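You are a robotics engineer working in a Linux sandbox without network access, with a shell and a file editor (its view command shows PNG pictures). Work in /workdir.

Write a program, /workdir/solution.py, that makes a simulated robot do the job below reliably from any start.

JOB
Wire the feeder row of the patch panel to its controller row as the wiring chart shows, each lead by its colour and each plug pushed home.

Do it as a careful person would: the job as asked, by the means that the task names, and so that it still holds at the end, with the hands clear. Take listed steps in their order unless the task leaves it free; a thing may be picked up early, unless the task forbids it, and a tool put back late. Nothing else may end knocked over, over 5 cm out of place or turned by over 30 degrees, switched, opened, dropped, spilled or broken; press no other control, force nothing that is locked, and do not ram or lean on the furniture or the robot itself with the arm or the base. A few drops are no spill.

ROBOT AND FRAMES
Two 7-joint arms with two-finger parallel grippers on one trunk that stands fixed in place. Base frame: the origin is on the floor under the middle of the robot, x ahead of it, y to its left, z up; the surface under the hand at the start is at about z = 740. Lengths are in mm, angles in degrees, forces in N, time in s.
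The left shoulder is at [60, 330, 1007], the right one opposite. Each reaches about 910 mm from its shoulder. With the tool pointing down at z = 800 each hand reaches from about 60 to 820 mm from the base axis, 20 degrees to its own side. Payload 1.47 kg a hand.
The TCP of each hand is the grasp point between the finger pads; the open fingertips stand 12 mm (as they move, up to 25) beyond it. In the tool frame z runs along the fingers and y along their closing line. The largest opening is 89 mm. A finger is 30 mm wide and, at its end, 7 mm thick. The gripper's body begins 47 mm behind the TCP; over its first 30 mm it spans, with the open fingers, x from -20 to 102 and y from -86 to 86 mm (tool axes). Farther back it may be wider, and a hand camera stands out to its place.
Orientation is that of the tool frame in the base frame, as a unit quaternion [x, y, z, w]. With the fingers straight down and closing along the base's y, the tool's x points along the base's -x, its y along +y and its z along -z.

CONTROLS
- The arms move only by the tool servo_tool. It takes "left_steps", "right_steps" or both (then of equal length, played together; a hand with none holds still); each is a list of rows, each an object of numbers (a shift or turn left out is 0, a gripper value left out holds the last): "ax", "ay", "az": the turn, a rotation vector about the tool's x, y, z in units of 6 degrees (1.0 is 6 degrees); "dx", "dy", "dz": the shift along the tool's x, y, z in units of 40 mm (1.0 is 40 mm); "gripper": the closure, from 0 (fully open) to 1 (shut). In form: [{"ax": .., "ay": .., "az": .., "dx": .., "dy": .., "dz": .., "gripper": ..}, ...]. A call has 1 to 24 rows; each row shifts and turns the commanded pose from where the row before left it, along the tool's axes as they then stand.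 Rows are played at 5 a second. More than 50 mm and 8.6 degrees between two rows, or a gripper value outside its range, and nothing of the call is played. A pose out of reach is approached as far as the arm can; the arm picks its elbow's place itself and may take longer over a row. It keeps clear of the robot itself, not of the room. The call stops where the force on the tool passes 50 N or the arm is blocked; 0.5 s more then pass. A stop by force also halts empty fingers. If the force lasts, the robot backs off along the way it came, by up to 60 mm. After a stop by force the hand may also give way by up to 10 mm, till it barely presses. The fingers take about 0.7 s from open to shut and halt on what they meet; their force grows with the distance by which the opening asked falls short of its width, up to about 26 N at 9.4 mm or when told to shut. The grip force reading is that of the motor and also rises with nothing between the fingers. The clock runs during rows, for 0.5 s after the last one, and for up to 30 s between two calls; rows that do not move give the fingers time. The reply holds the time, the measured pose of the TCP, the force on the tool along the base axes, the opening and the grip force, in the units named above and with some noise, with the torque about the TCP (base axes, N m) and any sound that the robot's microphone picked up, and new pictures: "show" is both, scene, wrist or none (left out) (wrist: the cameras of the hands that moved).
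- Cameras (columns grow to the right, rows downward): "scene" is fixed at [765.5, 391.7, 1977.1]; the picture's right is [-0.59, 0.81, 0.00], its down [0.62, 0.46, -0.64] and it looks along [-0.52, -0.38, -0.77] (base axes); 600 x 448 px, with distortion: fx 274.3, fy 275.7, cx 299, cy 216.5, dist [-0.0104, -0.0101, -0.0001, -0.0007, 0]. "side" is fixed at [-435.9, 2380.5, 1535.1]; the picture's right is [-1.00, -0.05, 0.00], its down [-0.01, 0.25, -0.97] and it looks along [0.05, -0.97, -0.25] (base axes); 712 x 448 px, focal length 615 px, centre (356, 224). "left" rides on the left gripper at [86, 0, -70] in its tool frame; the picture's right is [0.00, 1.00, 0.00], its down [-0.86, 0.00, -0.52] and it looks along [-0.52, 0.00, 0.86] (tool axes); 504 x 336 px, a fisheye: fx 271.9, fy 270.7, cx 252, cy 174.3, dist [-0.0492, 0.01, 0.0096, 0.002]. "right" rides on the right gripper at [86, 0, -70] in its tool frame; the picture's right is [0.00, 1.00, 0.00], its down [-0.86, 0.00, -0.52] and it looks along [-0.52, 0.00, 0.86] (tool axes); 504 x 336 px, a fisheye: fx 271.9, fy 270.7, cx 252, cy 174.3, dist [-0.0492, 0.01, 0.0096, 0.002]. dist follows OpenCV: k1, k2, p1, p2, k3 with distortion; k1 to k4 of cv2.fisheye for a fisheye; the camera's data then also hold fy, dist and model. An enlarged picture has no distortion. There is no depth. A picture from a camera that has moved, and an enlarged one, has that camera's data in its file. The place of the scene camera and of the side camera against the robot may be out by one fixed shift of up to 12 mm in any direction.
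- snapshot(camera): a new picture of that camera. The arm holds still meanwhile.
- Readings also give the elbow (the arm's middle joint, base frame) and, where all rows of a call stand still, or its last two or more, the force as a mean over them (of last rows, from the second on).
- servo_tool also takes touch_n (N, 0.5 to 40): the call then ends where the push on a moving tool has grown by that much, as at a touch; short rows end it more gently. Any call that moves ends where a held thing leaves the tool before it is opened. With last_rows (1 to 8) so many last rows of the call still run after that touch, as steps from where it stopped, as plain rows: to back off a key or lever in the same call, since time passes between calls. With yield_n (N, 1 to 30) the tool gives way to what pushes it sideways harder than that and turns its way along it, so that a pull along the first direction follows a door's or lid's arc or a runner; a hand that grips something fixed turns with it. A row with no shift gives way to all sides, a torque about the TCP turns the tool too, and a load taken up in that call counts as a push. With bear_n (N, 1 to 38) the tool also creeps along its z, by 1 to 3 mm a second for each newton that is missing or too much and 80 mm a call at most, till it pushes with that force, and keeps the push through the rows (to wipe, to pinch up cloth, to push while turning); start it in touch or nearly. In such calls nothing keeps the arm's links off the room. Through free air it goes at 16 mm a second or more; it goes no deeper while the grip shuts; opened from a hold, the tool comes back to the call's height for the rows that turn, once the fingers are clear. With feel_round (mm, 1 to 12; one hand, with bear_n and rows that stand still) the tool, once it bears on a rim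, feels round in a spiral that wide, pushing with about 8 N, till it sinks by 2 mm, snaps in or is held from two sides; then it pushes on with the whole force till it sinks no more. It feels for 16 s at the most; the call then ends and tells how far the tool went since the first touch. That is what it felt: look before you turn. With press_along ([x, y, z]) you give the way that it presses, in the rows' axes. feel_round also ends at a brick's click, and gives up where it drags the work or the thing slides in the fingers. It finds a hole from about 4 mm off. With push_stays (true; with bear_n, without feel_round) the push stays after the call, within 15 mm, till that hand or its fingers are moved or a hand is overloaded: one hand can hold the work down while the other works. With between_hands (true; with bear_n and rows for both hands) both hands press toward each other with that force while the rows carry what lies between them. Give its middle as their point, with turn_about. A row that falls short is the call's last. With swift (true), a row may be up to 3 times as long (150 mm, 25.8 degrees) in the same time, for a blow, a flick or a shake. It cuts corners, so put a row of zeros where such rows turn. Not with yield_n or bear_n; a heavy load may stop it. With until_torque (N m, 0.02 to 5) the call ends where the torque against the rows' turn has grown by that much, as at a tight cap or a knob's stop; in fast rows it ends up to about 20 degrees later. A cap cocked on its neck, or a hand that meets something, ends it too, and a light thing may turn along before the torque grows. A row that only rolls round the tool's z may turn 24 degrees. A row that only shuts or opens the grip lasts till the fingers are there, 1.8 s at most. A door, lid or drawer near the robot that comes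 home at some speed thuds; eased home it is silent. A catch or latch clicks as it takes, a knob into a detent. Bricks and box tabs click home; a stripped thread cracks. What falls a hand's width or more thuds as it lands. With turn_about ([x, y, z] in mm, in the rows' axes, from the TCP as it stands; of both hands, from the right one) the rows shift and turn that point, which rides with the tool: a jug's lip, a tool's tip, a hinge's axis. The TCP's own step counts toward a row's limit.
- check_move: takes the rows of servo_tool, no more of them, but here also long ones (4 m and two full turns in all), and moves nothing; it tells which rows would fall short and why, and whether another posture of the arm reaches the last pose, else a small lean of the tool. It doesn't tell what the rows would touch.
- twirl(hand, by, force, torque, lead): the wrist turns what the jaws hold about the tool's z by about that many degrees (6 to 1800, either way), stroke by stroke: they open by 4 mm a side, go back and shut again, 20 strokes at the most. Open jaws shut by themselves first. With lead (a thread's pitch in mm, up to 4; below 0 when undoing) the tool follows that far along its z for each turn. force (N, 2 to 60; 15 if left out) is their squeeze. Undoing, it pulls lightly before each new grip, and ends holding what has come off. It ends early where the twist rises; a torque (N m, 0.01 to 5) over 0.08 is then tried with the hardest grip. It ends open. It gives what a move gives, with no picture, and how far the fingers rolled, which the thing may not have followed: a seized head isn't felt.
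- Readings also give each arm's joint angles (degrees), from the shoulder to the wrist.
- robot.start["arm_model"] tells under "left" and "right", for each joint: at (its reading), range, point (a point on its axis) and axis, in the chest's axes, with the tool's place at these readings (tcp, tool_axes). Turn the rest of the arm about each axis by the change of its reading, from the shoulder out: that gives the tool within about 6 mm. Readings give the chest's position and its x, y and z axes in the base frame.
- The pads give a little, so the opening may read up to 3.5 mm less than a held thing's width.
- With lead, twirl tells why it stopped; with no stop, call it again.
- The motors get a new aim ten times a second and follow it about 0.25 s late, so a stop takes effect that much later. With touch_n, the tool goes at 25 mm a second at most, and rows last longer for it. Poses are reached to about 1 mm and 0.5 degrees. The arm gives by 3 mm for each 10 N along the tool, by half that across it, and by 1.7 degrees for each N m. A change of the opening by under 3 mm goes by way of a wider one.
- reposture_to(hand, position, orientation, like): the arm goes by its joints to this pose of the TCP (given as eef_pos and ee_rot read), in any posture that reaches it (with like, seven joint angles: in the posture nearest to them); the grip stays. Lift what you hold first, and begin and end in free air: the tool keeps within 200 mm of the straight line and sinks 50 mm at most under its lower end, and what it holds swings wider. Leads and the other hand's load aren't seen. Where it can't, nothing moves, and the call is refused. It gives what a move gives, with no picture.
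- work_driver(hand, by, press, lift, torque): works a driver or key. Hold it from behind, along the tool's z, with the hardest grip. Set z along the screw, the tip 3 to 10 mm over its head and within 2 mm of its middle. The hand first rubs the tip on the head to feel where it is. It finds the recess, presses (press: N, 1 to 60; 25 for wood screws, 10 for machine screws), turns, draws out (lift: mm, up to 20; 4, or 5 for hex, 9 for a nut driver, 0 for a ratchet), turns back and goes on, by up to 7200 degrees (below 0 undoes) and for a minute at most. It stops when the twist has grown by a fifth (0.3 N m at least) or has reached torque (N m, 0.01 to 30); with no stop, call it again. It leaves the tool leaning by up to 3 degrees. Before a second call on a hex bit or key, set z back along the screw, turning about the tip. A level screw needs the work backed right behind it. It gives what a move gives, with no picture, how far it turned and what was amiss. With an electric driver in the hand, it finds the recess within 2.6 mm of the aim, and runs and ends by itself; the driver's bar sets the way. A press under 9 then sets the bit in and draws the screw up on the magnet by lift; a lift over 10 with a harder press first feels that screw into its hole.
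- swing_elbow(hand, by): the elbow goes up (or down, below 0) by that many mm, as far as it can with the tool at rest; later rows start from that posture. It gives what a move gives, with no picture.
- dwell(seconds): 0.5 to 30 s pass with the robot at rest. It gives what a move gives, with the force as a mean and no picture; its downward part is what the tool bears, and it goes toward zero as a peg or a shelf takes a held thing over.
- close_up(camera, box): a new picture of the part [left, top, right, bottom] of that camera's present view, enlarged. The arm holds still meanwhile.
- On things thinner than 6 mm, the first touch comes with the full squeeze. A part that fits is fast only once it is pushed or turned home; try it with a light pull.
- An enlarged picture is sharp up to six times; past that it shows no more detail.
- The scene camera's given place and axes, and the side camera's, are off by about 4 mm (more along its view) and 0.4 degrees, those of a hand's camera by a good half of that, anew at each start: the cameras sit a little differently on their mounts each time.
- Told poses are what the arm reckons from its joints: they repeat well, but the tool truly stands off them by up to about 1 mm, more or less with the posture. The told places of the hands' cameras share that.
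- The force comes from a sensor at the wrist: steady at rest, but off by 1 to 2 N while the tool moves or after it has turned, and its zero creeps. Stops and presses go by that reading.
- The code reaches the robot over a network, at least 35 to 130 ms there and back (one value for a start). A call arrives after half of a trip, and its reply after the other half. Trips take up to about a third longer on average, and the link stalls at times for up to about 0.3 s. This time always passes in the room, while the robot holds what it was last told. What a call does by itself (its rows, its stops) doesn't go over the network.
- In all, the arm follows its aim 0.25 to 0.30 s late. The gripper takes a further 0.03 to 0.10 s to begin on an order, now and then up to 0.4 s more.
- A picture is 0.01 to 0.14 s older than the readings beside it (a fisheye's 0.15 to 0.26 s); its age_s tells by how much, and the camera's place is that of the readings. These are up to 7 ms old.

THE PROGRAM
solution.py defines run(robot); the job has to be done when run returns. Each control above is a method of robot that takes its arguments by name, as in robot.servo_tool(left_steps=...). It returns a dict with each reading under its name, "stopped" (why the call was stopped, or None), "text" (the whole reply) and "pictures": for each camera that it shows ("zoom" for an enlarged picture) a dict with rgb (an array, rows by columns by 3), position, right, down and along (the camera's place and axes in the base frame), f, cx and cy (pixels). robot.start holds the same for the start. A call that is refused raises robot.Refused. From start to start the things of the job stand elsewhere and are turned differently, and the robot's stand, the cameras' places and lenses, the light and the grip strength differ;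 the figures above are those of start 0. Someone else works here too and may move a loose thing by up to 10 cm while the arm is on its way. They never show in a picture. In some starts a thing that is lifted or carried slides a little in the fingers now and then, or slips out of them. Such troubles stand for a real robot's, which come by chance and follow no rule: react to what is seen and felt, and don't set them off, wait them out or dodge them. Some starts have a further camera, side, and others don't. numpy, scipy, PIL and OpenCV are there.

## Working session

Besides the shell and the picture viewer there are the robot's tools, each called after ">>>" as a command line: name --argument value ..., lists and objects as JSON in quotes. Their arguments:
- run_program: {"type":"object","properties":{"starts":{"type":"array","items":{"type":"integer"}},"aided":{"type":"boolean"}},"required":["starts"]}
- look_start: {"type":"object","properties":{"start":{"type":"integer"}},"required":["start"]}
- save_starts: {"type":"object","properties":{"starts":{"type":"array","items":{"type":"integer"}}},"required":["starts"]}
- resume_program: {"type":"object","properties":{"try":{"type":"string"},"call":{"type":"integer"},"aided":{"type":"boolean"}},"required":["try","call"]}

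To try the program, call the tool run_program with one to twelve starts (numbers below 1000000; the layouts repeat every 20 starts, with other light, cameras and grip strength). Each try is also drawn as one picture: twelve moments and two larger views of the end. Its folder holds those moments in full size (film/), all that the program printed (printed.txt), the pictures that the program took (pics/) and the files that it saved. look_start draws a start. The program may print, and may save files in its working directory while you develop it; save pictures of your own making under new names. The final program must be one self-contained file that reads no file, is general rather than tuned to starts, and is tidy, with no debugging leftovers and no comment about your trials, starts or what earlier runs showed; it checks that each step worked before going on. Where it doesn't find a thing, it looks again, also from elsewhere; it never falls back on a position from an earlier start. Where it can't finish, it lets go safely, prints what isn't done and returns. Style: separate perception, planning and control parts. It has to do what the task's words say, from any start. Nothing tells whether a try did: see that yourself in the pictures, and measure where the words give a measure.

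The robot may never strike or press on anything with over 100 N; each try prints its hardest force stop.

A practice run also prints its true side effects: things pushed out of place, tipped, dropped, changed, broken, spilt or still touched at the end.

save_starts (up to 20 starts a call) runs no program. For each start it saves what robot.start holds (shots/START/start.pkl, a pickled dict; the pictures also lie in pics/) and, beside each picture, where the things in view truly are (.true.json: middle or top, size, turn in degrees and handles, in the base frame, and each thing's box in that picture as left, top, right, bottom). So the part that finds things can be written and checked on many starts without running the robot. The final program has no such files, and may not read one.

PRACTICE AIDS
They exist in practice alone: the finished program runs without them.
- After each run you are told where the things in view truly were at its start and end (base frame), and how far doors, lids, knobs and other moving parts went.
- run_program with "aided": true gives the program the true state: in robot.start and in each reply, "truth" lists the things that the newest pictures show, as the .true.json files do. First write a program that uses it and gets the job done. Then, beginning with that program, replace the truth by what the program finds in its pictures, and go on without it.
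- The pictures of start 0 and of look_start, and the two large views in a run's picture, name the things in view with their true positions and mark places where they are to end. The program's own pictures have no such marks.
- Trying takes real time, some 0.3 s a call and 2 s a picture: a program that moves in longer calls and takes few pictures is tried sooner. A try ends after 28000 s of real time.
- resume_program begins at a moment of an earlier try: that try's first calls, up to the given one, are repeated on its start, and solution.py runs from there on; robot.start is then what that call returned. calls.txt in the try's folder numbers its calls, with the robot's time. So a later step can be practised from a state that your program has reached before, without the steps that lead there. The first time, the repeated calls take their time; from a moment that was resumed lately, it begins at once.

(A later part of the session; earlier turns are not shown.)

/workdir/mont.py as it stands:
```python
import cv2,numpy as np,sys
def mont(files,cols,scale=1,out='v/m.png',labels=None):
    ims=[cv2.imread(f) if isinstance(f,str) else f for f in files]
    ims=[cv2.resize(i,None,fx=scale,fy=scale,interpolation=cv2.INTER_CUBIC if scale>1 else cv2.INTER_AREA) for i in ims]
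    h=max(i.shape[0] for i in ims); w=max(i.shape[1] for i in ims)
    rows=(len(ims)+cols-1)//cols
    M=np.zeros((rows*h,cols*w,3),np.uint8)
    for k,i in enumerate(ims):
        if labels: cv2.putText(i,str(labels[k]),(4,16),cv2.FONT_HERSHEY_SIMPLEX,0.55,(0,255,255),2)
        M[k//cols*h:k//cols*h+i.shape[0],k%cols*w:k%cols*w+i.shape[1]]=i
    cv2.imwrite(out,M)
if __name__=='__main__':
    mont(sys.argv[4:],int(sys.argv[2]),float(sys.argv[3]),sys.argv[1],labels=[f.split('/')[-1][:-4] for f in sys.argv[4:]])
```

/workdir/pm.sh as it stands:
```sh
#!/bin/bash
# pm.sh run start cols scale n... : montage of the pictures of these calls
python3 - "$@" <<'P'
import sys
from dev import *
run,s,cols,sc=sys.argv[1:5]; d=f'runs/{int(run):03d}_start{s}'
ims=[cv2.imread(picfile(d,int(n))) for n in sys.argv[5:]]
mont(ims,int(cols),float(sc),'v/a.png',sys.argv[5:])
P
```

```bash
cd /workdir && cat src/a_head.py src/b_view.py src/d_colour.py src/e_plug.py src/e_sight.py
```

```text
"""Wires the feeder row of a patch panel to its controller row as the chart shows.

Lengths are in mm and angles in degrees, in the base frame unless a name says otherwise.
"""
from collections import namedtuple

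import cv2
import numpy as np
from scipy import ndimage
from scipy.optimize import least_squares, linear_sum_assignment
from scipy.spatial.transform import Rotation

HANDS = ("left", "right")
OTHER = {"left": "right", "right": "left"}
SIDE = {"left": 1.0, "right": -1.0}
UP = np.array([0.0, 0.0, 1.0])

# The panel.
TABLE_HEIGHT = 740.0
PANEL_HEIGHT = 40.0
PANEL_HALF = np.array([66.0, 166.0])
FEEDER, CONTROLLER = 0, 1
COLUMNS = 7
SOCKET_PITCH = 45.0
ROW_GAP = 66.0
SOCKET_RADIUS = 8.5

# The hands.
FULL_OPENING = 88.8
FINGER_END = 25.0
FINGER_HALF_WIDTH = 15.0
CAMERA_IN_TOOL = np.array([86.0, 0.0, -70.0])


class Trouble(Exception):
    """A step did not work out."""


def unit(v):
    v = np.asarray(v, float)
    return v / np.linalg.norm(v, axis=-1, keepdims=True)


def heading(degrees):
    """The level unit vector with this azimuth."""
    return np.array([np.cos(np.radians(degrees)), np.sin(np.radians(degrees)), 0.0])


def azimuth(v):
    return float(np.degrees(np.arctan2(v[1], v[0])))


def unwrap(angle, near):
    return near + (angle - near + 180.0) % 360.0 - 180.0


def attitude(yaw, pitch, roll=0.0):
    """Tool axes. Yaw is the azimuth of the hand's camera, and at pitch 0 the fingers point down.

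    With a positive pitch they point towards the camera's side; roll tips them to the left of it.
    """
    turn = Rotation.from_euler("ZYX", [yaw, -pitch, roll], degrees=True).as_matrix()
    return turn * [1.0, -1.0, -1.0]


class Pose(namedtuple("Pose", "position yaw pitch roll", defaults=(0.0, 0.0))):
    """A pose of the TCP; see attitude for its angles."""

    @classmethod
    def placing(cls, tool_point, point, yaw, pitch=0.0, roll=0.0):
        """The pose that puts a point of the tool at a given place."""
        return cls(np.asarray(point, float) - attitude(yaw, pitch, roll) @ tool_point, yaw, pitch, roll)

    @classmethod
    def with_axes(cls, position, axes, near_yaw):
        yaw, pitch, roll = Rotation.from_matrix(axes * [1.0, -1.0, -1.0]).as_euler("ZYX", degrees=True)
        return cls(np.asarray(position, float), unwrap(yaw, near_yaw), -pitch, roll)

    @property
    def axes(self):
        return attitude(self.yaw, self.pitch, self.roll)

    def shifted(self, by):
        return self._replace(position=self.position + by)

    def to_base(self, tool_point):
        return self.position + np.asarray(tool_point) @ self.axes.T

    def to_tool(self, point):
        return (np.asarray(point) - self.position) @ self.axes

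    def towards(self, other, share):
        return Pose(*(a + (b - a) * share for a, b in zip(self, other)))


# --------------------------------------------------------------------------------------
# Perception: cameras
# --------------------------------------------------------------------------------------

class Lens:
    """What has been learnt about one camera: how it sits on its mount, and its colour cast."""

    def __init__(self):
        self.mount = np.zeros(6)
        self.gain = np.ones(3)


class View:
    """A picture with the camera that took it."""

    def __init__(self, picture, lens=None):
        lens = lens or Lens()
        self.picture = picture
        self.rgb = np.asarray(picture["rgb"], np.float32) * lens.gain.astype(np.float32)
        self.size = np.array(self.rgb.shape[1::-1])
        self.focal = np.array([picture["f"], picture.get("fy", picture["f"])], float)
        self.centre = np.array([picture["cx"], picture["cy"]], float)
        self.dist = picture["dist"] if picture.get("model") == "fisheye" else None
        self.remount(lens.mount)

    def remount(self, mount):
        axes = np.column_stack([self.picture[k] for k in ("right", "down", "along")]).astype(float)
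        self.position = np.asarray(self.picture["position"], float) + axes @ mount[:3]
        self.axes = axes @ Rotation.from_rotvec(mount[3:], degrees=True).as_matrix()

    def _fisheye(self, angle):
        return angle * np.polyval([*self.dist[3::-1], 1.0], angle ** 2)

    def project(self, points):
        local = (np.asarray(points, float) - self.position) @ self.axes
        flat, depth = local[..., :2], local[..., 2:]
        if self.dist is None:
            return self.centre + self.focal * flat / np.maximum(depth, 1e-3)
        radius = np.linalg.norm(flat, axis=-1, keepdims=True) + 1e-9
        return self.centre + self.focal * flat / radius * self._fisheye(np.arctan2(radius, depth))

    def ray(self, pixels):
        flat = (np.asarray(pixels, float) - self.centre) / self.focal
        radius = np.linalg.norm(flat, axis=-1, keepdims=True) + 1e-9
        angle = np.arctan(radius)
        if self.dist is not None:
            angle = radius.copy()
            for _ in range(8):
                angle = angle * radius / self._fisheye(angle)
        return np.concatenate([flat / radius * np.sin(angle), np.cos(angle)], -1) @ self.axes.T

    def on_level(self, pixels, height):
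        ray = self.ray(pixels)
        return self.position + ray * (height - self.position[2]) / ray[..., 2:]

    def inside(self, pixels, margin=1.0):
        return np.all((pixels >= margin) & (pixels <= self.size - 1 - margin), axis=-1)

    def sample(self, pixels, image=None):
        """The image (the picture, if none is given) at an array of pixels with two leading axes."""
        pixels = np.asarray(pixels, np.float32)
        return cv2.remap(self.rgb if image is None else image, pixels[..., 0], pixels[..., 1],
                         cv2.INTER_LINEAR, borderMode=cv2.BORDER_REPLICATE)

    def box_round(self, points, margin):
        """The square of the picture that shows these points, with a margin in pixels."""
        pixels = self.project(points).reshape(-1, 2)
        low, high = pixels.min(0), pixels.max(0)
        half = np.clip((high - low).max() / 2 + margin, 42, self.size[1] / 2)
        middle = np.clip((low + high) / 2, half, self.size - half)
        return [int(round(v)) for v in (*(middle - half), *(middle + half))]


class Map:
    """A picture redrawn on a plane, a pixel to a step; rows run along the first axis."""

    def __init__(self, view, middle, half, step=1.0, axes=((1, 0, 0), (0, 1, 0))):
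        self.axes = np.array(axes, float) * step
        count = (2 * np.asarray(half) / step).astype(int) + 1
        self.origin = np.asarray(middle, float) - (count - 1) / 2 @ self.axes
        self.points = self.place(np.moveaxis(np.indices(count), 0, -1))
        pixels = view.project(self.points)
        self.seen = view.inside(pixels)
        self.rgb = view.sample(pixels)

    def place(self, cells):
        return self.origin + np.asarray(cells, float) @ self.axes


def peaks(score, spacing, least, most):
    """Cells of the strongest local maxima, the best first."""
    cells = np.argwhere((score >= ndimage.maximum_filter(score, spacing)) & (score > least))
    return cells[np.argsort(-score[tuple(cells.T)])[:most]]


def ring_mean(image, inner, outer):
    radius = np.hypot(*(np.indices((2 * int(outer) + 1,) * 2) - int(outer)))
    kernel = ((radius >= inner) & (radius <= outer)).astype(np.float32)
    return cv2.filter2D(image, -1, kernel / kernel.sum())


def crest(values):
    """Where each row of values peaks, between its samples, and how high."""
    rows = np.arange(len(values))
    best = np.argmax(values[:, 1:-1], axis=1) + 1
    before, top, after = (values[rows, best + k] for k in (-1, 0, 1))
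    bend = np.minimum(before - 2 * top + after, -1e-9)
    return best + np.clip(0.5 * (before - after) / bend, -1, 1), top


# --------------------------------------------------------------------------------------
# Perception: colours
# --------------------------------------------------------------------------------------

PANEL_GREY = 200.0
# Hue, the farthest it may be off, and the least saturation, with the panel's grey taken as neutral.
HUES = {"red": (3, 13, 0.50), "orange": (24, 12, 0.58), "yellow": (49, 14, 0.52),
        "green": (130, 30, 0.35), "blue": (223, 24, 0.28), "purple": (274, 26, 0.28)}
COLOURS = (*HUES, "white")


def ramp(values, zero, one):
    return np.clip((values - zero) / (one - zero), 0, 1)


def likeness(rgb, colour):
    """How much each pixel looks like a lead of this colour, or like the table, from 0 to 1."""
    hue, saturation, value = np.moveaxis(cv2.cvtColor(rgb, cv2.COLOR_RGB2HSV), -1, 0)
    if colour == "white":
        greenness = (rgb[..., 1] - rgb[..., ::2].mean(-1)) / (value + 1)
        return ramp(saturation, 0.25, 0.15) * ramp(greenness, 0.13, 0.07) * ramp(value, 60, 90)
    if colour == "table":
        return ramp(np.abs(hue - 135), 50, 35) * ramp(saturation, 0.08, 0.14) * ramp(saturation, 0.48, 0.38)
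    middle, reach, least = HUES[colour]
    off = np.abs((hue - middle + 180) % 360 - 180)
    return ramp(off, reach, 0.65 * reach) * ramp(saturation * value / (value + 10), least - 0.07, least + 0.07) \
        * ramp(value, 15, 35)


def white_balance(views, panel):
    """The gain for each channel that makes the panel's grey half neutral in these views."""
    between = (panel.sockets[CONTROLLER:, 1:] + panel.sockets[CONTROLLER:, :-1]) / 2
    return PANEL_GREY / np.median(np.concatenate([view.sample(view.project(between))[0] for view in views]), axis=0)


# --------------------------------------------------------------------------------------
# Perception: plugs
# --------------------------------------------------------------------------------------

# Profiles of a plug's parts: distance from the barrel's middle towards the pin, and radius.
BARREL_RADIUS = 7.0
BARREL_FACE = 14.5
PIN_TIP = 30.0
PROFILES = {"pin": ((BARREL_FACE, 2.0), (PIN_TIP - 0.8, 2.0), (PIN_TIP, 1.2)),
            "barrel": ((BARREL_FACE, 6.0), (13.5, BARREL_RADIUS), (-14.5, BARREL_RADIUS), (-16.0, 5.5)),
            "sleeve": ((-16.0, 4.0), (-24.0, 2.65)),
            "cable": ((-23.0, 3.5), (-40.0, 6.0))}
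BODY = ("barrel", "sleeve")
ALL_PARTS = ("pin", *BODY)


class Plug(namedtuple("Plug", "middle axis")):
    """The middle of a plug's barrel, and the direction in which its pin points."""

    def at(self, distance):
        return self.middle + distance * self.axis

    @property
    def tip(self):
        return self.at(PIN_TIP)

    @property
    def ends(self):
        return np.array([self.tip, self.at(-24)])

    @property
    def across(self):
        first = unit(np.cross(self.axis, np.eye(3)[np.abs(self.axis).argmin()]))
        return np.array([first, np.cross(self.axis, first)])

    def surface(self, part):
        angles = np.linspace(0, 2 * np.pi, 48, endpoint=False)
        circle = np.column_stack([np.cos(angles), np.sin(angles)]) @ self.across
        return np.concatenate([self.at(distance) + radius * circle for distance, radius in PROFILES[part]])

    def in_tool(self, pose):
        return Plug(pose.to_tool(self.middle), self.axis @ pose.axes)

    def in_base(self, pose):
        return Plug(pose.to_base(self.middle), pose.axes @ self.axis)


def find_barrels(plane, colour, least=0.5):
    """Plugs of this colour that lie about in the plane of a Map, as (score, Plug), the best first."""
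    like = likeness(cv2.GaussianBlur(plane.rgb, (0, 0), 0.8), colour) * plane.seen
    cells = np.moveaxis(np.indices((45, 45)) - 22.0, 0, -1)
    angles = np.arange(0, 180, 7.5)
    scores = []
    for angle in angles:
        along, across = cells @ heading(angle)[:2], cells @ heading(angle + 90)[:2]
        zones = [(np.abs(along) < 13) & (np.abs(across) < 5),
                 (np.abs(along) < 13) & (np.abs(np.abs(across) - 12) < 2),
                 (np.abs(np.abs(along) - 19.5) < 2) & (np.abs(np.abs(across) - 6.5) < 1.5)]
        kernel = sum(weight * zone / zone.sum() for weight, zone in zip((1.0, -1.0, -0.3), zones))
        scores.append(cv2.filter2D(like, -1, kernel.astype(np.float32)))
    best = np.max(scores, axis=0)
    found = []
    for cell in peaks(best, 17, least, 24):
        if any(np.linalg.norm(plane.place(cell) - plug.middle) < 12 for _, plug in found):
            continue
        direction = heading(angles[np.argmax([score[tuple(cell)] for score in scores])])[:2]
        tails = [cable_length(like, cell, sign * direction) for sign in (1, -1)]
        if tails[0] > tails[1]:
            direction = -direction
        found.append((best[tuple(cell)] * (0.5 + 0.5 * max(tails)), Plug(plane.place(cell), direction @ plane.axes)))
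    return sorted(found, key=lambda item: -item[0])


def cable_length(like, cell, direction):
    """The share of a fan behind a barrel that has a cable across it, from 0 to 1."""
    fan = np.array([heading(azimuth(direction) + turn)[:2] for turn in range(-35, 36, 5)])
    points = cell + 16 * direction + np.arange(2, 38, 2.0)[:, None, None] * fan
    return float(ramp(ndimage.map_coordinates(like, np.moveaxis(points, -1, 0), order=1).max(1), 0.05, 0.4).mean())


def outline(view, plug, parts, spacing=1.0):
    """Points on the outline of these parts as the view shows it, their outward normals and their parts."""
    hulls = {}
    for part in PROFILES:
        points = plug.surface(part)
        pixels = view.project(points).astype(np.float32)
        corners = cv2.convexHull(pixels, returnPoints=False)[:, 0]
        hulls[part] = points[corners], pixels[corners]
    scale = view.focal[0] / np.linalg.norm(plug.middle - view.position)
    found = []
    for part in parts:
        points, pixels = (np.concatenate([loop, loop[:1]]) for loop in hulls[part])
        sides = np.diff(pixels, axis=0)
        run = np.concatenate([[0], np.cumsum(np.linalg.norm(sides, axis=1))])
        for position in np.interp(np.arange(0, run[-1], spacing * scale), run, np.arange(len(run))):
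            k = int(position)
            pixel = pixels[k] + (position - k) * sides[k]
            if all(cv2.pointPolygonTest(hulls[other][1], pixel.tolist(), True) < -0.7 * scale
                   for other in PROFILES if other != part):
                found.append((points[k] + (position - k) * (points[k + 1] - points[k]),
                              unit([sides[k, 1], -sides[k, 0]]), part))
    return [np.array(column) for column in zip(*found)]


def find_edges(view, like, points, normals, coloured, reach):
    """How far outward of each point the plug's edge lies, in mm, and whether there is one."""
    scale = view.focal[0] / np.linalg.norm(points - view.position, axis=1)
    offsets = np.arange(-reach - 1.5, reach + 1.51, 0.1)
    pixels = view.project(points)[:, None] + (normals * scale[:, None])[:, None] * offsets[:, None]
    blur = max(1.5, 8 / scale.mean())
    slope = np.linalg.norm(ndimage.gaussian_filter1d(view.sample(pixels), blur, axis=1, order=1), axis=-1)
    wide = blur + 4
    alike = view.sample(pixels, like)
    drop = -ndimage.gaussian_filter1d(alike, wide, axis=1, order=1) * wide * np.sqrt(2 * np.pi)
    drop[~coloured | (alike.min(1) > 0.5)] = np.exp(-0.5 * (offsets / reach) ** 2)
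    where, strength = crest((slope * ramp(drop, 0.15, 0.5))[:, 14:-14])
    return offsets[14] + 0.1 * where, (strength * blur > 3) & view.inside(pixels).all(1), scale


def slide_onto_edges(view, plug, first, second, hidden):
    """The plug, moved by one shift out of each of two sets so that its outline lies on the most edges."""
    shifts = (first[:, None] + second).reshape(-1, 3)
    points, normals, _ = outline(view, plug, ALL_PARTS)
    points, normals = points[~hidden(points)], normals[~hidden(points)]
    pixels = view.project(points + shifts[:, None])
    smooth = np.log(cv2.GaussianBlur(view.rgb, (0, 0), 1.5) + 20)
    step = view.sample(pixels + 2 * normals, smooth) - view.sample(pixels - 2 * normals, smooth)
    scores = np.minimum(np.linalg.norm(step, axis=-1) / 0.3, 1).mean(1)
    return Plug(plug.middle + shifts[scores.argmax()], plug.axis)


def fit_plug(view, colour, guess, spread, tilt, parts=BODY, reaches=(7, 4, 2, 1, 1), hidden=None):
    """Fits a plug's outline to the picture. Returns the plug and the share of its outline that was found.

    spread (mm) and tilt (rad) tell how far the guess may be off, as matrices whose rows are independent
    errors; hidden tells which points the picture cannot show. With no colour given, any edge counts.
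    """
    like = likeness(cv2.GaussianBlur(view.rgb, (0, 0), 1.0), colour) if colour else np.ones_like(view.rgb[..., 0])
    spread, tilt = np.asarray(spread, float), np.asarray(tilt, float)
    errors = np.zeros(len(spread) + len(tilt))
    plug, support = guess, 0.0
    for reach in reaches:
        points, normals, owners = outline(view, plug, parts)
        if hidden is not None:
            shown = ~hidden(points)
            points, normals, owners = points[shown], normals[shown], owners[shown]
        offsets, found, scale = find_edges(view, like, points, normals, owners != "pin", reach)
        if found.sum() < 10:
            return guess, 0.0
        moves = [*spread, *(np.cross(turn, points - plug.middle) for turn in tilt)]
        slopes = np.column_stack([((view.project(points + 1e-3 * move) - view.project(points)) * normals).sum(1)
                                  for move in moves]) * 1e3 / scale[:, None]
        change = np.zeros_like(errors)
        for tolerance in reach * np.array([1.0, 0.5, 0.25, 0.15, 0.15]):
            weights = found / (1 + ((offsets - slopes @ change) / tolerance) ** 2) ** 2 / (2 * tolerance) ** 2
            change = np.linalg.solve(slopes.T * weights @ slopes + np.eye(len(errors)),
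                                     slopes.T @ (weights * offsets) - errors)
        errors += change
        plug = Plug(guess.middle + errors[:len(spread)] @ spread,
                    Rotation.from_rotvec(errors[len(spread):] @ tilt).apply(guess.axis))
        support = np.mean(found & (np.abs(offsets - slopes @ change) < np.maximum(0.35, 0.7 / scale)))
    return plug, float(support)


def find_lying(view, colour, panel, chart):
    """The plugs of this colour that lie on the table or the panel, as (score, Plug)."""
    found = []
    for height, half in ((panel.table, (300, 520)), (panel.top, PANEL_HALF)):
        on_table = height < panel.top
        plane = Map(view, panel.place((100 * on_table, 0, height - panel.top + BARREL_RADIUS)), half)
        ground = ring_mean(likeness(plane.rgb, "table"), 12, 28)
        for score, plug in find_barrels(plane, colour):
            cell = tuple(np.round(plug.middle - plane.origin)[:2].astype(int))
            if on_table and (panel.distance(plug.middle) < 0 or chart.clearance(plug.middle) < 0 or ground[cell] < 0.25):
                continue
            if score > 0.55:
                found.append((score, plug))
    return found


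def clutter(view, plug, colour):
    """How much of other things lies across a plug, or where the fingers come down beside it."""
    across = unit(np.cross(UP, plug.axis))
    plane = Map(view, plug.middle, (17, 20), 1.0, (plug.axis, across))
    along, aside = np.abs(np.indices(plane.seen.shape) - np.array([17, 20])[:, None, None])
    others = np.max([likeness(plane.rgb, other) for other in COLOURS if other != colour], axis=0)
    beside = np.maximum(others, likeness(plane.rgb, colour))[aside > 10].mean()
    return beside + 3 * others[(aside < 7) & (along < 14)].mean()


def refine_lying(view, colour, plug):
    """A closer fit of a lying plug, whichever way it points, with the share of its outline found."""
    across = unit(np.cross(UP, plug.axis))
    fits = [fit_plug(view, colour, Plug(plug.middle, sign * plug.axis), np.diag([8.0, 8.0, 1.5]),
                     [0.3 * UP, 0.08 * across], reaches=(5, 3, 2, 1)) for sign in (1, -1)]
    return max(fits, key=lambda fit: fit[1])


def find_hanging(view, colour, expected):
    """The plug that hangs about the expected place, upright or aslant, or None."""
    ahead = unit(expected - view.position)
    aside = unit(np.cross(ahead, UP))
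    down = np.cross(ahead, aside)
    plane = Map(view, expected, (90, 90), 1.0, (aside, -down))
    fits = []
    for _, candidate in find_barrels(plane, colour, 0.35)[:4]:
        sideways, downward = candidate.axis @ aside, candidate.axis @ down
        aslant = unit(np.sign(downward) * sideways * aside + abs(downward) / down[2] * UP)
        for axis in [-UP] + [aslant] * int(abs(aslant[2]) < 0.97):
            plug, support = refine_hanging(view, colour, Plug(candidate.middle, axis), 30.0, (7, 7, 4, 2, 1, 1))
            if support > 0.55 and plug.axis[2] < -0.45 and np.linalg.norm(plug.middle - expected) < 100:
                fits.append((support, plug))
    return max(fits, key=lambda fit: fit[0])[1] if fits else None


def refine_hanging(view, colour, plug, spread=10.0, reaches=(7, 4, 2, 1)):
    plug, _ = fit_plug(view, colour, plug, spread * np.eye(3), 0.2 * plug.across, reaches=reaches)
    return fit_plug(view, colour, plug, 3 * np.eye(3), 0.1 * plug.across, ALL_PARTS, (1.5, 1))


def behind_fingers(pose):
    """A test of which points on a held plug the fingers hide from the hand's camera."""
    def hidden(points):
        local = pose.to_tool(points)
        return (local[:, 2] < FINGER_END) & (np.abs(local[:, 1]) > BARREL_RADIUS - 1.5)
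    return hidden


def refine_held(view, grip, pose):
    """Where a plug, given in the tool's frame, now sits between the pads, and the share of its outline found."""
    def shifts(direction, most, step):
        return np.arange(-most, most + step / 2, step)[:, None] * direction

    x, y, z = pose.axes.T
    plug, hidden = grip.in_base(pose), behind_fingers(pose)
    plug = slide_onto_edges(view, plug, shifts(y, 3, 0.3), shifts(plug.axis, 9, 0.3), hidden)
    plug = slide_onto_edges(view, plug, shifts(unit(plug.middle - view.position), 8, 0.7), shifts(plug.axis, 3, 0.2), hidden)
    plug, support = fit_plug(view, None, plug, [3 * x, 0.7 * y, 3 * z], [0.1 * y, 0.02 * x], ALL_PARTS,
                             (1.2, 0.8, 0.6, 0.6), hidden)
    return plug.in_tool(pose), support


def gap_under(view, hole, pose):
    """How far the barrel of a plug that is held in this hole stands off the panel."""
    y = pose.axes[:, 1]
    fits = [fit_plug(view, None, Plug(hole + (BARREL_FACE + gap) * UP, -UP), [0.7 * y, 2 * UP], [0.01 * y], BODY,
                     (2, 1.2, 0.8, 0.6), behind_fingers(pose)) for gap in (0, 2, 4)]
    plug, _ = max(fits, key=lambda fit: fit[1])
    return plug.at(BARREL_FACE)[2] - hole[2]


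def locate_socket(view, socket):
    """The socket's middle as this picture places it, or its known place if something covers it."""
    disc = fit_socket(view, socket)
    if disc is None:
        return socket
    ray = unit(disc[0] - view.position)
    return view.position + ray * (ray @ (socket - view.position))


# --------------------------------------------------------------------------------------
# Perception: the chart
# --------------------------------------------------------------------------------------

CHART_LEAN = 35.0


class Chart(namedtuple("Chart", "wiring foot")):
    """The feeder and controller column of each colour, and the two ends of the chart's foot, left first."""

    def clearance(self, points):
        """How far in front of the chart's foot the points are."""
        return (np.asarray(points) - self.foot[0]) @ np.cross(unit(self.foot[1] - self.foot[0]), UP)


def chart_plane(view, middle, rightward):
    """The picture redrawn on a leaning sheet whose foot has this middle; rows run down the sheet."""
    upward = np.cos(np.radians(CHART_LEAN)) * UP + np.sin(np.radians(CHART_LEAN)) * np.cross(UP, rightward)
    return Map(view, middle + 120 * upward, (230, 330), 1.0, (-upward, rightward))


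def find_foot(view, panel):
    """The left and the right end of the foot of the sheet behind the panel, or None."""
    plane = chart_plane(view, panel.place((300, 0, -PANEL_HEIGHT)), -panel.axes[1])
    smooth = cv2.GaussianBlur(plane.rgb, (0, 0), 1.0)
    darkest, middle = smooth.min(-1), np.s_[130:330, 200:460]
    paper = plane.seen & (darkest > 0.5 * np.percentile(darkest[middle], 70)) & (darkest > 0.72 * smooth.max(-1)) \
        & (likeness(smooth, "table") < 0.5)
    paper = ndimage.binary_closing(ndimage.binary_opening(paper, iterations=2), np.ones((5, 5)))
    labels, count = ndimage.label(ndimage.binary_opening(paper, np.ones((15, 15))))
    if count == 0:
        return None
    cells = np.argwhere(labels == 1 + np.argmax(np.bincount(labels[middle].ravel(), minlength=count + 1)[1:]))
    cells = cells[cells[:, 0] > cells[:, 0].max() - 70]
    corners = cells[[np.argmax(cells @ way) for way in ((1, -1), (1, 1))]]
    foot = view.on_level(view.project(plane.place(corners)), panel.table)
    return foot if np.linalg.norm(foot[1] - foot[0]) > 250 else None


def read_chart(view, panel):
    """The chart, or None if it does not read as one lead to each socket.

    Its lower row of dots is the feeder's. The white line joins the two dots that no other colour takes.
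    """
    foot = find_foot(view, panel)
    if foot is None:
        return None
    half = int(np.linalg.norm(foot[1] - foot[0]) / 2) - 10
    sheet = chart_plane(view, foot.mean(0), unit(foot[1] - foot[0])).rgb[80:335, max(330 - half, 0):331 + half]
    ends = {}
    for colour in HUES:
        cells = np.argwhere(ring_mean(likeness(sheet, colour), 0, 5) > 0.75)
        if len(cells) < 50:
            return None
        ends[colour] = [cells[np.abs(cells[:, 0] - end) < 5].mean(0) for end in (cells[:, 0].max(), cells[:, 0].min())]
    dots = np.array(list(ends.values()))
    pitch = np.median(np.diff(np.sort(dots[..., 1], axis=0), axis=0), axis=0)
    exact = (dots[..., 1] - sheet.shape[1] / 2) / pitch + (COLUMNS - 1) / 2
    columns = np.round(exact).astype(int)
    spare = [set(range(COLUMNS)) - set(row) for row in columns.T]
    dbg('chart', np.abs(exact - columns).max().round(2), np.ptp(dots[..., 0], axis=0), dots[..., 0].mean(0), half)
    if np.abs(exact - columns).max() > 0.35 or np.ptp(dots[..., 0], axis=0).max() > 20 \
            or any(len(free) != 1 for free in spare):
        return None
    wiring = {colour: tuple(map(int, pair)) for colour, pair in zip(ends, columns)}
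    wiring["white"] = tuple(free.pop() for free in spare)
    return Chart(wiring, foot)
```

```bash
cd /workdir && ./pm.sh 16 36 3 1.0 55 56 57 62 72 58; cat dev.py
```

```text
"""offline helpers"""
import sys,os,glob,json,pickle,importlib.util,cv2,numpy as np
from mont import mont
np.set_printoptions(suppress=True,precision=2,linewidth=200)
def dbg(*a): print(*a)
def build(extra=None):
    files=sorted(f for f in glob.glob('/workdir/src/[a-w]_*.py'))
    return ''.join(open(f).read() for f in files)
exec(compile(build(),'sol','exec'),globals())
def pic(path):
    path=path.replace('.png','').replace('.json','')
    p=json.load(open(path+'.json')); p['rgb']=cv2.imread(path+'.png')[:,:,::-1].copy(); return p
def pics(d,kind=''):
    return sorted([f for f in glob.glob(d+'/pics/*%s*.png'%kind)],key=lambda x:int(os.path.basename(x).split('_')[0]))
def bgr(a): return np.clip(a[...,::-1],0,255).astype(np.uint8).copy()
def truth0(s):
    t=json.load(open(glob.glob(f'/workdir/shots/{s%20}/pics/*scene*.true.json')[0])); return t['things'] if isinstance(t,dict) else t
def lenses011(s):
    mid,yaw,m=pickle.load(open('/workdir/cal011.pkl','rb'))[s]; panel=Panel(mid,yaw)
    f=[x for x in pics(f'/workdir/runs/011_start{s}') if '000_' not in x]; L={}
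    for h in HANDS:
        L[h]=Lens(); L[h].mount=m[h]; cs=[]
        for x in f[3:7]+f[8:]:
            if h in x:
                v=View(pic(x),L[h]); cs.append(np.median(v.sample(v.project((panel.sockets[1:,1:]+panel.sockets[1:,:-1])/2))[0],0))
        L[h].gain=200/np.median(cs,0)
    return panel,L,[View(pic(x),L[x.split('_')[-1][:-4]]) for x in f]
def draw(view,plug,parts=('pin','barrel','sleeve'),col=(0,255,255),im=None,k=1):
    im=cv2.resize(bgr(view.rgb),None,fx=k,fy=k,interpolation=cv2.INTER_CUBIC) if im is None else im
    for p in view.project(outline(view,plug,parts)[0]): cv2.circle(im,tuple(int(round(x)) for x in (p+0.5)*k-0.5),1,col,-1)
    return im
def facing(view,p):
    d=unit(p-view.position); a=unit(np.cross(d,UP)); return np.array([a,np.cross(a,d)])
import re
def setup(d):
    """panel, lenses of a dev run"""
    t=open(d+'/dev.txt').read(); l=[x for x in t.split('\n') if x.startswith('panel')][0]
    n=[float(x) for x in re.findall(r'-?\d+\.?\d*(?:e-?\d+)?',l)]
    panel=Panel(n[:3],n[3]); L={}; f=[x for x in pics(d) if '000_' not in x]
    for k,h in enumerate(HANDS):
        L[h]=Lens(); L[h].mount=np.array(n[4+6*k:10+6*k]); L[h].gain=white_balance([View(pic(x),L[h]) for x in f[1+4*k:5+4*k]],panel)
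    return panel,L
def handof(d,n):
    return re.search(r'#%d (?:snapshot|close_up) (\w+)'%n,open(d+'/dev.txt').read()).group(1)
def vw(d,n,L): return View(pic(glob.glob(d+'/pics/%03d_*.png'%n)[0]),L[handof(d,n)])
def picfile(d,n):
    calls=[int(x) for x in re.findall(r'#(\d+) (?:snapshot|close_up) ',open(d+'/dev.txt').read())]
    return [x for x in pics(d) if '/000_' not in x][calls.index(n)]
def vw(d,n,L): return View(pic(picfile(d,n)),L[handof(d,n)])
```

View /workdir/v/a.png

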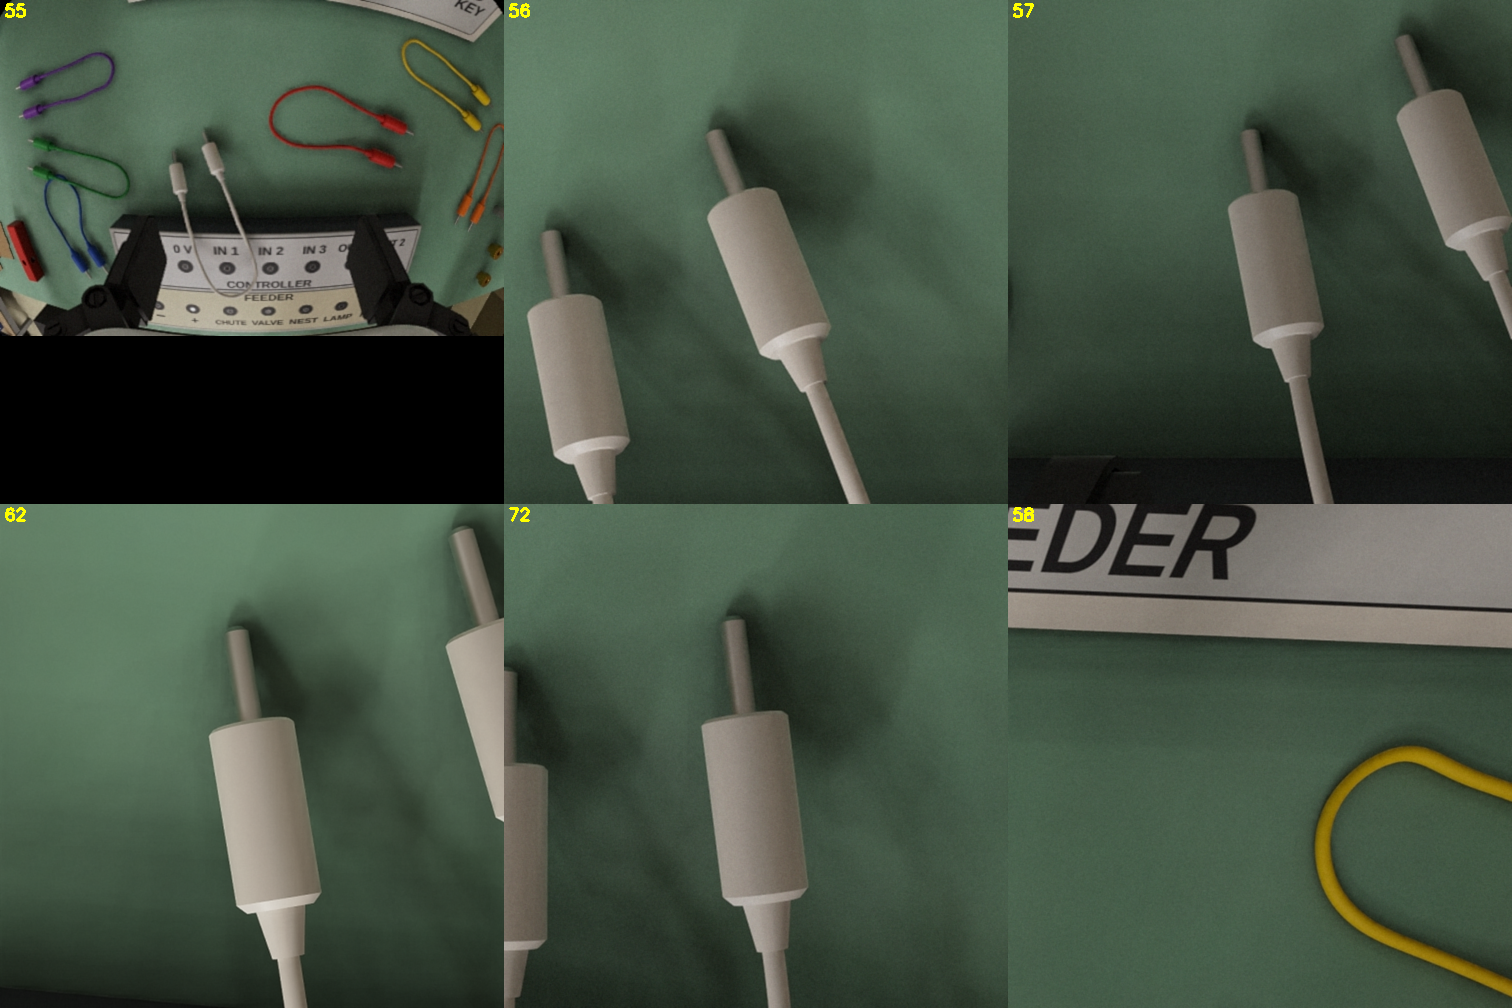

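```bash
cd /workdir && cat src/f_plan.py src/g_control.py; ./lg.sh 16 43 blue | head -32
```

```text
# --------------------------------------------------------------------------------------
# Planning
# --------------------------------------------------------------------------------------

# A plug goes in upright between fingers that lean, so that its cable passes the gripper's body.
LEAN = 35.0
LEAN_LIMITS = (22.0, 43.0)
GOOD_GRIP = Plug(np.array([4.0, 0.0, 22.1]), np.array([np.sin(np.radians(LEAN)), 0.0, np.cos(np.radians(LEAN))]))
PICK_OPENING = 20.0
PARKING = {hand: Pose(np.array([380.0, SIDE[hand] * 340, 1050.0]), 0.0) for hand in HANDS}

Pick = namedtuple("Pick", "cost hand facing plug")


def lean_of(grip):
    """The angle from the fingers to a held plug's pin, positive towards the camera."""
    return float(np.degrees(np.arctan2(grip.axis[0], grip.axis[2])))


def facing_of(grip):
    return 1.0 if grip.axis[0] >= 0 else -1.0


def can_go_home(grip):
    """Whether a plug held so can be pushed home with the fingers and the camera clear of the panel."""
    corner = np.array([FINGER_HALF_WIDTH, 0.0, FINGER_END])
    proud = BARREL_FACE - (corner - grip.middle) @ grip.axis
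    return LEAN_LIMITS[0] <= lean_of(grip) <= LEAN_LIMITS[1] and proud >= 2 and grip.middle[2] < FINGER_END + 4


def upright(grip, tip, yaw):
    """The pose that holds a plug upright with its tip at a given place."""
    return Pose.placing(grip.tip, tip, yaw, -float(np.clip(lean_of(grip), *LEAN_LIMITS)))


def round_plug(plug, yaw, follow=1.0):
    """The pose that takes a good grip on a plug whose pin points more or less down.

    The pads right a small sideways slant by themselves; the hand follows this share of the rest.
    """
    tilt = np.degrees(np.arcsin(plug.axis @ heading(yaw)))
    slant = np.degrees(np.arctan2(plug.axis @ heading(yaw + 90), -plug.axis[2]))
    roll = Rotation.from_rotvec(follow * (slant - np.clip(slant, -12, 12)) * heading(yaw), degrees=True)
    axes = roll.as_matrix() @ attitude(yaw, np.clip(tilt, -12, 15) - LEAN)
    return Pose.with_axes(plug.middle - axes @ GOOD_GRIP.middle, axes, yaw)


def viewpoint(point, distance, yaw=0.0, pitch=0.0):
    """The pose whose camera sees a point from this far, clear of the fingers."""
    return Pose.placing(CAMERA_IN_TOOL + distance * unit([-0.3, 0, 0.95]), point, yaw, pitch)


class Plan:
    """Which hand does what, and where.

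    A lead is lifted by one plug and hung at a station behind the panel. The other hand takes the hanging
    plug, and then the first plug is let hang and taken anew, so that both can be plugged in.
    """

    def __init__(self, panel, chart, shoulders):
        self.panel, self.chart, self.shoulders = panel, chart, shoulders
        feeder_hand = "right" if panel.middle[1] > 0 else "left"
        self.hands = feeder_hand, OTHER[feeder_hand]
        # At the feeder row the camera stands low over the next sockets, so those have to be empty still.
        self.order = sorted(chart.wiring, key=lambda colour: -SIDE[feeder_hand] * chart.wiring[colour][FEEDER])
        self.station = np.array([panel.middle[0] + PANEL_HALF[0] + 90, 0.0, panel.table + 85])

    def socket(self, colour, row):
        return self.panel.sockets[row, self.chart.wiring[colour][row]]

    def yaw(self, row):
        return self.panel.yaw + SIDE[self.hands[row]] * (90 if row == FEEDER else 30)

    def spare_reach(self, hand, pose):
        wrist = pose.to_base((0, 0, -247)) - self.shoulders[hand]
        return 648 - np.hypot(np.hypot(*wrist[:2]) - 76, wrist[2])

    def within_reach(self, hand, pose):
        inward = unit((self.shoulders[hand] - pose.position) * [1, 1, 0])
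        shifts = [pose.shifted(by * inward) for by in range(0, 300, 10)]
        return next((shift for shift in shifts if self.spare_reach(hand, shift) > 25), pose)

    # Lying leads

    def overviews(self, round_number):
        """Poses of both hands from which the table is searched; each round has other ones."""
        ahead, aside = ((160, 170), (40, 270), (200, 300))[round_number % 3]
        return [{hand: self.within_reach(hand, Pose.placing(
            CAMERA_IN_TOOL, self.panel.place((ahead, SIDE[hand] * aside, 310)), 0, pitch)) for hand in HANDS}
            for pitch in (5, 38)]

    def over_plug(self, hand, facing, plug):
        """The pose that closes on a lying plug, with the fingertips just above any cable beside it.

        The fingers lean outward at the end of the arm's reach, and inward close to the shoulder.
        """
        level = self.panel.top if self.panel.distance(plug.middle) < 0 else self.panel.table
        fingertips = (*plug.middle[:2], level + 4.5)
        outward = plug.middle - self.shoulders[hand]
        yaw = unwrap(azimuth(facing * plug.axis), azimuth(outward))
        far = self.spare_reach(hand, Pose.placing((0, 0, FINGER_END), fingertips, yaw).shifted(90 * UP)) < 15
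        lean = 9.0 if far else -13 * ramp(np.hypot(*outward[:2]), 255, 205)
        return Pose.placing((0, 0, FINGER_END), fingertips, yaw, *(lean * heading(azimuth(outward) - yaw)[:2]))

    def picks(self, plug, mess, partner):
        """The ways to pick up a lying plug that has this much clutter round it; partner is the lead's other plug.

        A lead keeps its curve. If it curves to the hand's inner side, its arch ends up leaning over
        the part of the panel that is wired already; otherwise it sags over the free sockets.
        """
        curve = np.sign(np.cross(plug.axis, partner.middle - plug.middle)[2])
        ways = []
        for hand in HANDS:
            for facing in (1.0, -1.0):
                pose = self.over_plug(hand, facing, plug)
                spare = self.spare_reach(hand, pose.shifted(90 * UP))
                twist = abs(pose.yaw - azimuth(plug.middle - self.shoulders[hand]))
                camera = pose.position + 115 * heading(pose.yaw)
                if spare < 5 or twist > 160 or self.chart.clearance(camera) < -50:
                    continue
                cost = 2 * mess + 0.4 * curve * SIDE[hand] + 0.1 * (facing < 0) \
                    + 0.3 * ramp(spare, 60, 5) + 0.2 * ramp(twist, 120, 160) \
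                    + max(0.0, -SIDE[hand] * plug.middle[1]) / 300 + 0.3 * ramp(self.panel.distance(camera), 30, 0)
                if self.panel.distance(plug.middle) > 0:
                    corners = [(x, y, 0) for x in (-15, 15) for y in (-22, 22)]
                    gap = self.panel.distance(pose.to_base(corners)).min()
                    cost += 0.2 * ramp(gap, 30, 4) + 3 * ramp(gap, 4, -2)
                ways.append(Pick(cost, hand, facing, plug))
        return ways

    # The station

    def at_station(self, hand, facing, aside, height, lean, turn=0.0):
        """A pose on the hand's own side of the station, leaning away from the other hand.

        turn swings it round the station, towards where the wrist has the most room.
        """
        yaw = facing * SIDE[hand] * (90 - turn)
        position = self.station + facing * aside * heading(yaw) + height * UP
        poses = [Pose(position, yaw, -facing * lean + tip * heading(yaw)[0], -tip * heading(yaw)[1])
                 for tip in (0, 8, 16, 24)]
        return next((pose for pose in poses if self.spare_reach(hand, pose) > 35), poses[-1])

    def hanger(self, hand, grip, turn=0.0):
        """The pose from which the lead's other plug hangs at the station."""
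        return self.at_station(hand, facing_of(grip), 55, 268 if abs(lean_of(grip)) > 60 else 232, 0, turn)

    def way_to_station(self, hand, pose, goal):
        """The poses that lift a lead and carry it to a goal at the station, round the panel."""
        high = self.within_reach(hand, pose.shifted((goal.position[2] + 20 - pose.position[2]) * UP))
        path = [pose.shifted(90 * UP)] * int(high.position[2] - pose.position[2] > 120) + [high]
        ahead, aside, height = self.panel.local(high.position)
        if ahead < PANEL_HALF[0] + 60 and abs(aside) > PANEL_HALF[1]:
            corner = self.panel.place((PANEL_HALF[0] + 90, np.sign(aside) * max(abs(aside), 250), height))
            path.append(self.within_reach(hand, high._replace(position=corner)))
        return path + [goal]

    def watching(self, hand, point):
        """The pose from which a hand watches a hanging plug."""
        return Pose.placing(CAMERA_IN_TOOL, point + [0, SIDE[hand] * 180, 126], SIDE[hand] * 90, -LEAN)

    def catching(self, hand, plug):
        """The pose that closes on a hanging plug."""
        poses = [round_plug(plug, SIDE[hand] * 90, follow) for follow in (1.0, 0.7, 0.4, 0.0)]
        return next((pose for pose in poses if self.spare_reach(hand, pose) > 15), poses[-1])

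    # The panel

    def waiting(self, colour, grip, height):
        """The pose that holds the controller plug behind the panel, near its lead's feeder socket."""
        side = SIDE[self.hands[CONTROLLER]]
        place = self.socket(colour, FEEDER) + np.array([130, side * 70, height]) @ self.panel.axes
        return upright(grip, place, side * 60)

    def over_socket(self, colour, row, grip, height, aside=0.0):
        """The pose that holds a plug with its tip this high over its socket, or beside it."""
        return upright(grip, self.socket(colour, row) + aside + height * UP, self.yaw(row))

    def way_to_panel(self, colour, grips):
        """The poses that bring the feeder plug over its socket, while the other plug waits behind it."""
        first, second = self.hands
        paths = {hand: [upright(grips[hand], self.station + [0, SIDE[hand] * 80, 95], SIDE[hand] * 90)]
                 for hand in HANDS}
        paths[first] += [self.over_socket(colour, FEEDER, grips[first], height) for height in (140, 60)]
        paths[second] += [self.waiting(colour, grips[second], height) for height in (140, 100)]
        return paths

    def sweep(self, row, attempt):
        """Level offsets from a socket along which the pin brushes other cables off it; each attempt has other ones."""
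        if attempt % 4 == 0:
            return [0 * UP, *(12 * heading(self.yaw(row) + turn) for turn in range(0, 361, 60)), 0 * UP]
        way = (heading(self.yaw(row)), self.panel.axes[0], -self.panel.axes[0])[attempt % 4 - 1]
        return [35 * way, -12 * way, 0 * UP]


# --------------------------------------------------------------------------------------
# Control
# --------------------------------------------------------------------------------------

class Rig:
    """The robot's arms and hand cameras."""

    def __init__(self, robot):
        self.robot = robot
        self.state = robot.start
        self.sounds = []
        self.lenses = {hand: Lens() for hand in HANDS}
        chest = np.array(robot.start["chest position"], float)
        self.shoulders = {hand: chest + robot.start["arm_model"][hand]["point"][0] for hand in HANDS}
        self.yaws = {hand: 0.0 for hand in HANDS}
        self.first_poses = {hand: self.pose(hand) for hand in HANDS}

    # Readings

    def _note(self, reply):
        self.state = {**self.state, **reply}
        self.sounds += [line for line in reply["text"].splitlines() if line.startswith("heard")]
        return reply

    def heard(self, word, since):
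        return any(word in line for line in self.sounds[since:])

    def pose(self, hand):
        axes = Rotation.from_quat(self.state[hand + "_ee_rot"]).as_matrix()
        return Pose.with_axes(self.state[hand + "_eef_pos"], axes, self.yaws[hand])

    def force(self, hand):
        return np.array(self.state[hand + "_wrist_force"], float)

    def opening(self, hand):
        return self.state[hand + "_opening"]

    def holds_plug(self, hand):
        return 10 < self.opening(hand) < 17

    def look(self, hand):
        return View(self._note(self.robot.snapshot(camera=hand))["pictures"][hand], self.lenses[hand])

    def look_at(self, hand, points, margin=14):
        """An enlarged picture of these points."""
        first, then, now = self.robot.start["pictures"][hand], self.first_poses[hand], self.pose(hand)
        moved = {key: now.axes @ then.axes.T @ first[key] for key in ("right", "down", "along")}
        moved["position"] = now.to_base(then.to_tool(first["position"]))
        box = View({**first, **moved}, self.lenses[hand]).box_round(points, margin)
        return View(self._note(self.robot.close_up(camera=hand, box=box))["pictures"]["zoom"], self.lenses[hand])

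    # Motion

    def play(self, rows, **options):
        steps = {hand + "_steps": hand_rows for hand, hand_rows in rows.items()}
        return self._note(self.robot.servo_tool(**steps, **options))

    def wait(self, seconds):
        self._note(self.robot.dwell(seconds=seconds))

    def grip(self, hand, opening):
        self.play({hand: [{"gripper": 1 - opening / FULL_OPENING}]})

    @staticmethod
    def _row(start, end):
        shift = start.to_tool(end.position) / 40
        turn = Rotation.from_matrix(start.axes.T @ end.axes).as_rotvec(degrees=True) / 6
        return dict(zip(("dx", "dy", "dz", "ax", "ay", "az"), map(float, (*shift, *turn))))

    def move(self, paths, step=35.0, openings=None, settle=False, **options):
        """Takes each hand through its poses, the hands in step. Returns why it stopped, or None."""
        paths = {hand: [path] if isinstance(path, Pose) else list(path) for hand, path in paths.items()}
        tracks = {hand: [self.pose(hand)] for hand in paths}
        for goals in zip(*paths.values()):
            legs = [(tracks[hand], tracks[hand][-1], goal) for hand, goal in zip(paths, goals)]
            count = int(np.ceil(max(max(np.linalg.norm(b.position - a.position) / step,
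                                        np.linalg.norm(np.subtract(b[1:], a[1:])) / 6.5, 1e-3)
                                    for _, a, b in legs)))
            for track, a, b in legs:
                track += [a.towards(b, (k + 1) / count) for k in range(count)]
        for track in tracks.values():
            track += track[-1:] * (2 if settle else 0)
        for first in range(0, len(next(iter(tracks.values()))) - 1, 24):
            parts = {hand: track[first:first + 25] for hand, track in tracks.items()}
            rows = {hand: [self._row(a, b) for a, b in zip(part, part[1:])] for hand, part in parts.items()}
            for hand, opening in (openings or {}).items():
                rows[hand][0]["gripper"] = 1 - opening / FULL_OPENING
            stopped = self.play(rows, **options)["stopped"]
            for hand, part in parts.items():
                self.yaws[hand] = part[len(part) // 2 if stopped else -1].yaw
                self.yaws[hand] = self.pose(hand).yaw
            if stopped:
                return stopped
        return None

    def go(self, paths, **options):
        """Like move, but the hands have to arrive."""
        stopped = self.move(paths, **options)
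        if stopped:
            raise Trouble(f"a move was stopped: {stopped}")
        for hand, path in paths.items():
            goal, pose = path if isinstance(path, Pose) else path[-1], self.pose(hand)
            if np.linalg.norm(pose.position - goal.position) > 12 or np.abs(np.subtract(pose[1:], goal[1:])).max() > 6:
                raise Trouble(f"the {hand} arm fell short")

    def feel_for_hole(self, hand):
        down = [float(v) for v in -UP @ self.pose(hand).axes]
        self.play({hand: [{"dz": 0.0}] * 3}, bear_n=14, feel_round=4, press_along=down)

    def shove_aside(self, hand):
        """Opens the fingers while they bear lightly on something, which rolls it outward."""
        openings = self.opening(hand) + np.arange(4, 25, 4)
        self.play({hand: [{"gripper": float(1 - opening / FULL_OPENING)} for opening in openings]}, bear_n=3)

    def straighten(self, hand, pose):
        """Goes to a pose in free air by the joints, into a posture with the elbow up. Tells whether it could."""
        towards = azimuth(pose.position - self.shoulders[hand])
        like = [-SIDE[hand] * towards, 0, 0, 110, 0, 80, SIDE[hand] * (pose.yaw - towards)]
        try:
            self._note(self.robot.reposture_to(
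                hand=hand, position=[float(v) for v in pose.position], like=[float(v) for v in like],
                orientation=[float(v) for v in Rotation.from_matrix(pose.axes).as_quat()]))
        except self.robot.Refused:
            return False
        self.yaws[hand] = pose.yaw
        return True
32 STEP blue set []
32 candidate blue 1.0 [384.4 357.5 748.0] [-0.97 0.26 0. ]
37 confirm [384.9 356.1 746.5] [-0.98 0.22 0.02] 1.0 0.0
38 confirm [393.7 395.3 747.1] [-0.98 0.22 0.03] 1.0 0.0
38 pick left -1.0 [384.9 356.1 746.5] [-0.98 0.22 0.02] [-0.3 0.58 0.5]
40 confirm [383.8 356.6 746.1] [-0.97 0.22 0.05] 1.0 0.0
43 STEP blue set ['left']
45 FORCE drop
46 heard: thud
48 >> blue lead: the plug slipped from the left hand
53 STEP blue set []
53 candidate blue 1.0 [384.4 357.5 748.0] [-0.97 0.26 0. ]
63 candidate blue 0.88 [492.4 -66.4 748.0] [ 0.5 -0.87 0. ]
68 confirm [493.0 -68.3 748.8] [ 0.4 -0.92 -0.01] 0.59 0.1
69 confirm [457.5 -4.54 748.0] [ 0.64 -0.77 -0.01] 0.37 0.28
70 confirm [467.5 -42.5 747.9] [ 0.99 -0.17 0. ] 0.25 0.35
70 pick right 1.0 [493.0 -68.3 748.8] [ 0.4 -0.92 -0.01] [0.46 0.98 0.23 0.57]
72 confirm [491.1 -62.8 749.5] [-0.41 0.91 0. ] 0.49 0.15
72 >> blue lead: its plug is no longer where it was seen
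75 STEP blue set []
75 candidate blue 0.88 [492.4 -66.4 748.0] [ 0.5 -0.87 0. ]
78 confirm [493.2 -68.2 748.8] [ 0.4 -0.92 -0.01] 0.64 0.09
79 confirm [456.0 -2.04 748.0] [ 0.63 -0.78 -0. ] 0.37 0.21
80 confirm [471.1 -43.0 748.0] [ 0.99 -0.16 -0. ] 0.27 0.24
80 pick right 1.0 [493.2 -68.2 748.8] [ 0.4 -0.92 -0.01] [0.45 0.97 0.22 0.56]
82 confirm [491.6 -63.8 749.5] [ 0.4 -0.91 -0.01] 0.49 0.14
82 >> blue lead: its plug is no longer where it was seen
85 STEP blue set []
85 candidate blue 0.88 [492.4 -66.4 748.0] [ 0.5 -0.87 0. ]
88 confirm [493.0 -68.3 748.7] [ 0.4 -0.91 -0. ] 0.62 0.1
89 confirm [455.6 -2.32 748.0] [ 0.63 -0.77 -0.01] 0.37 0.22
90 confirm [470. -43.1 748.0] [ 0.99 -0.17 0. ] 0.23 0.25
```

```bash
cd /workdir && ./pm.sh 16 43 3 1.0 67 68 69 70 72 82
```

```text
(no output)
```

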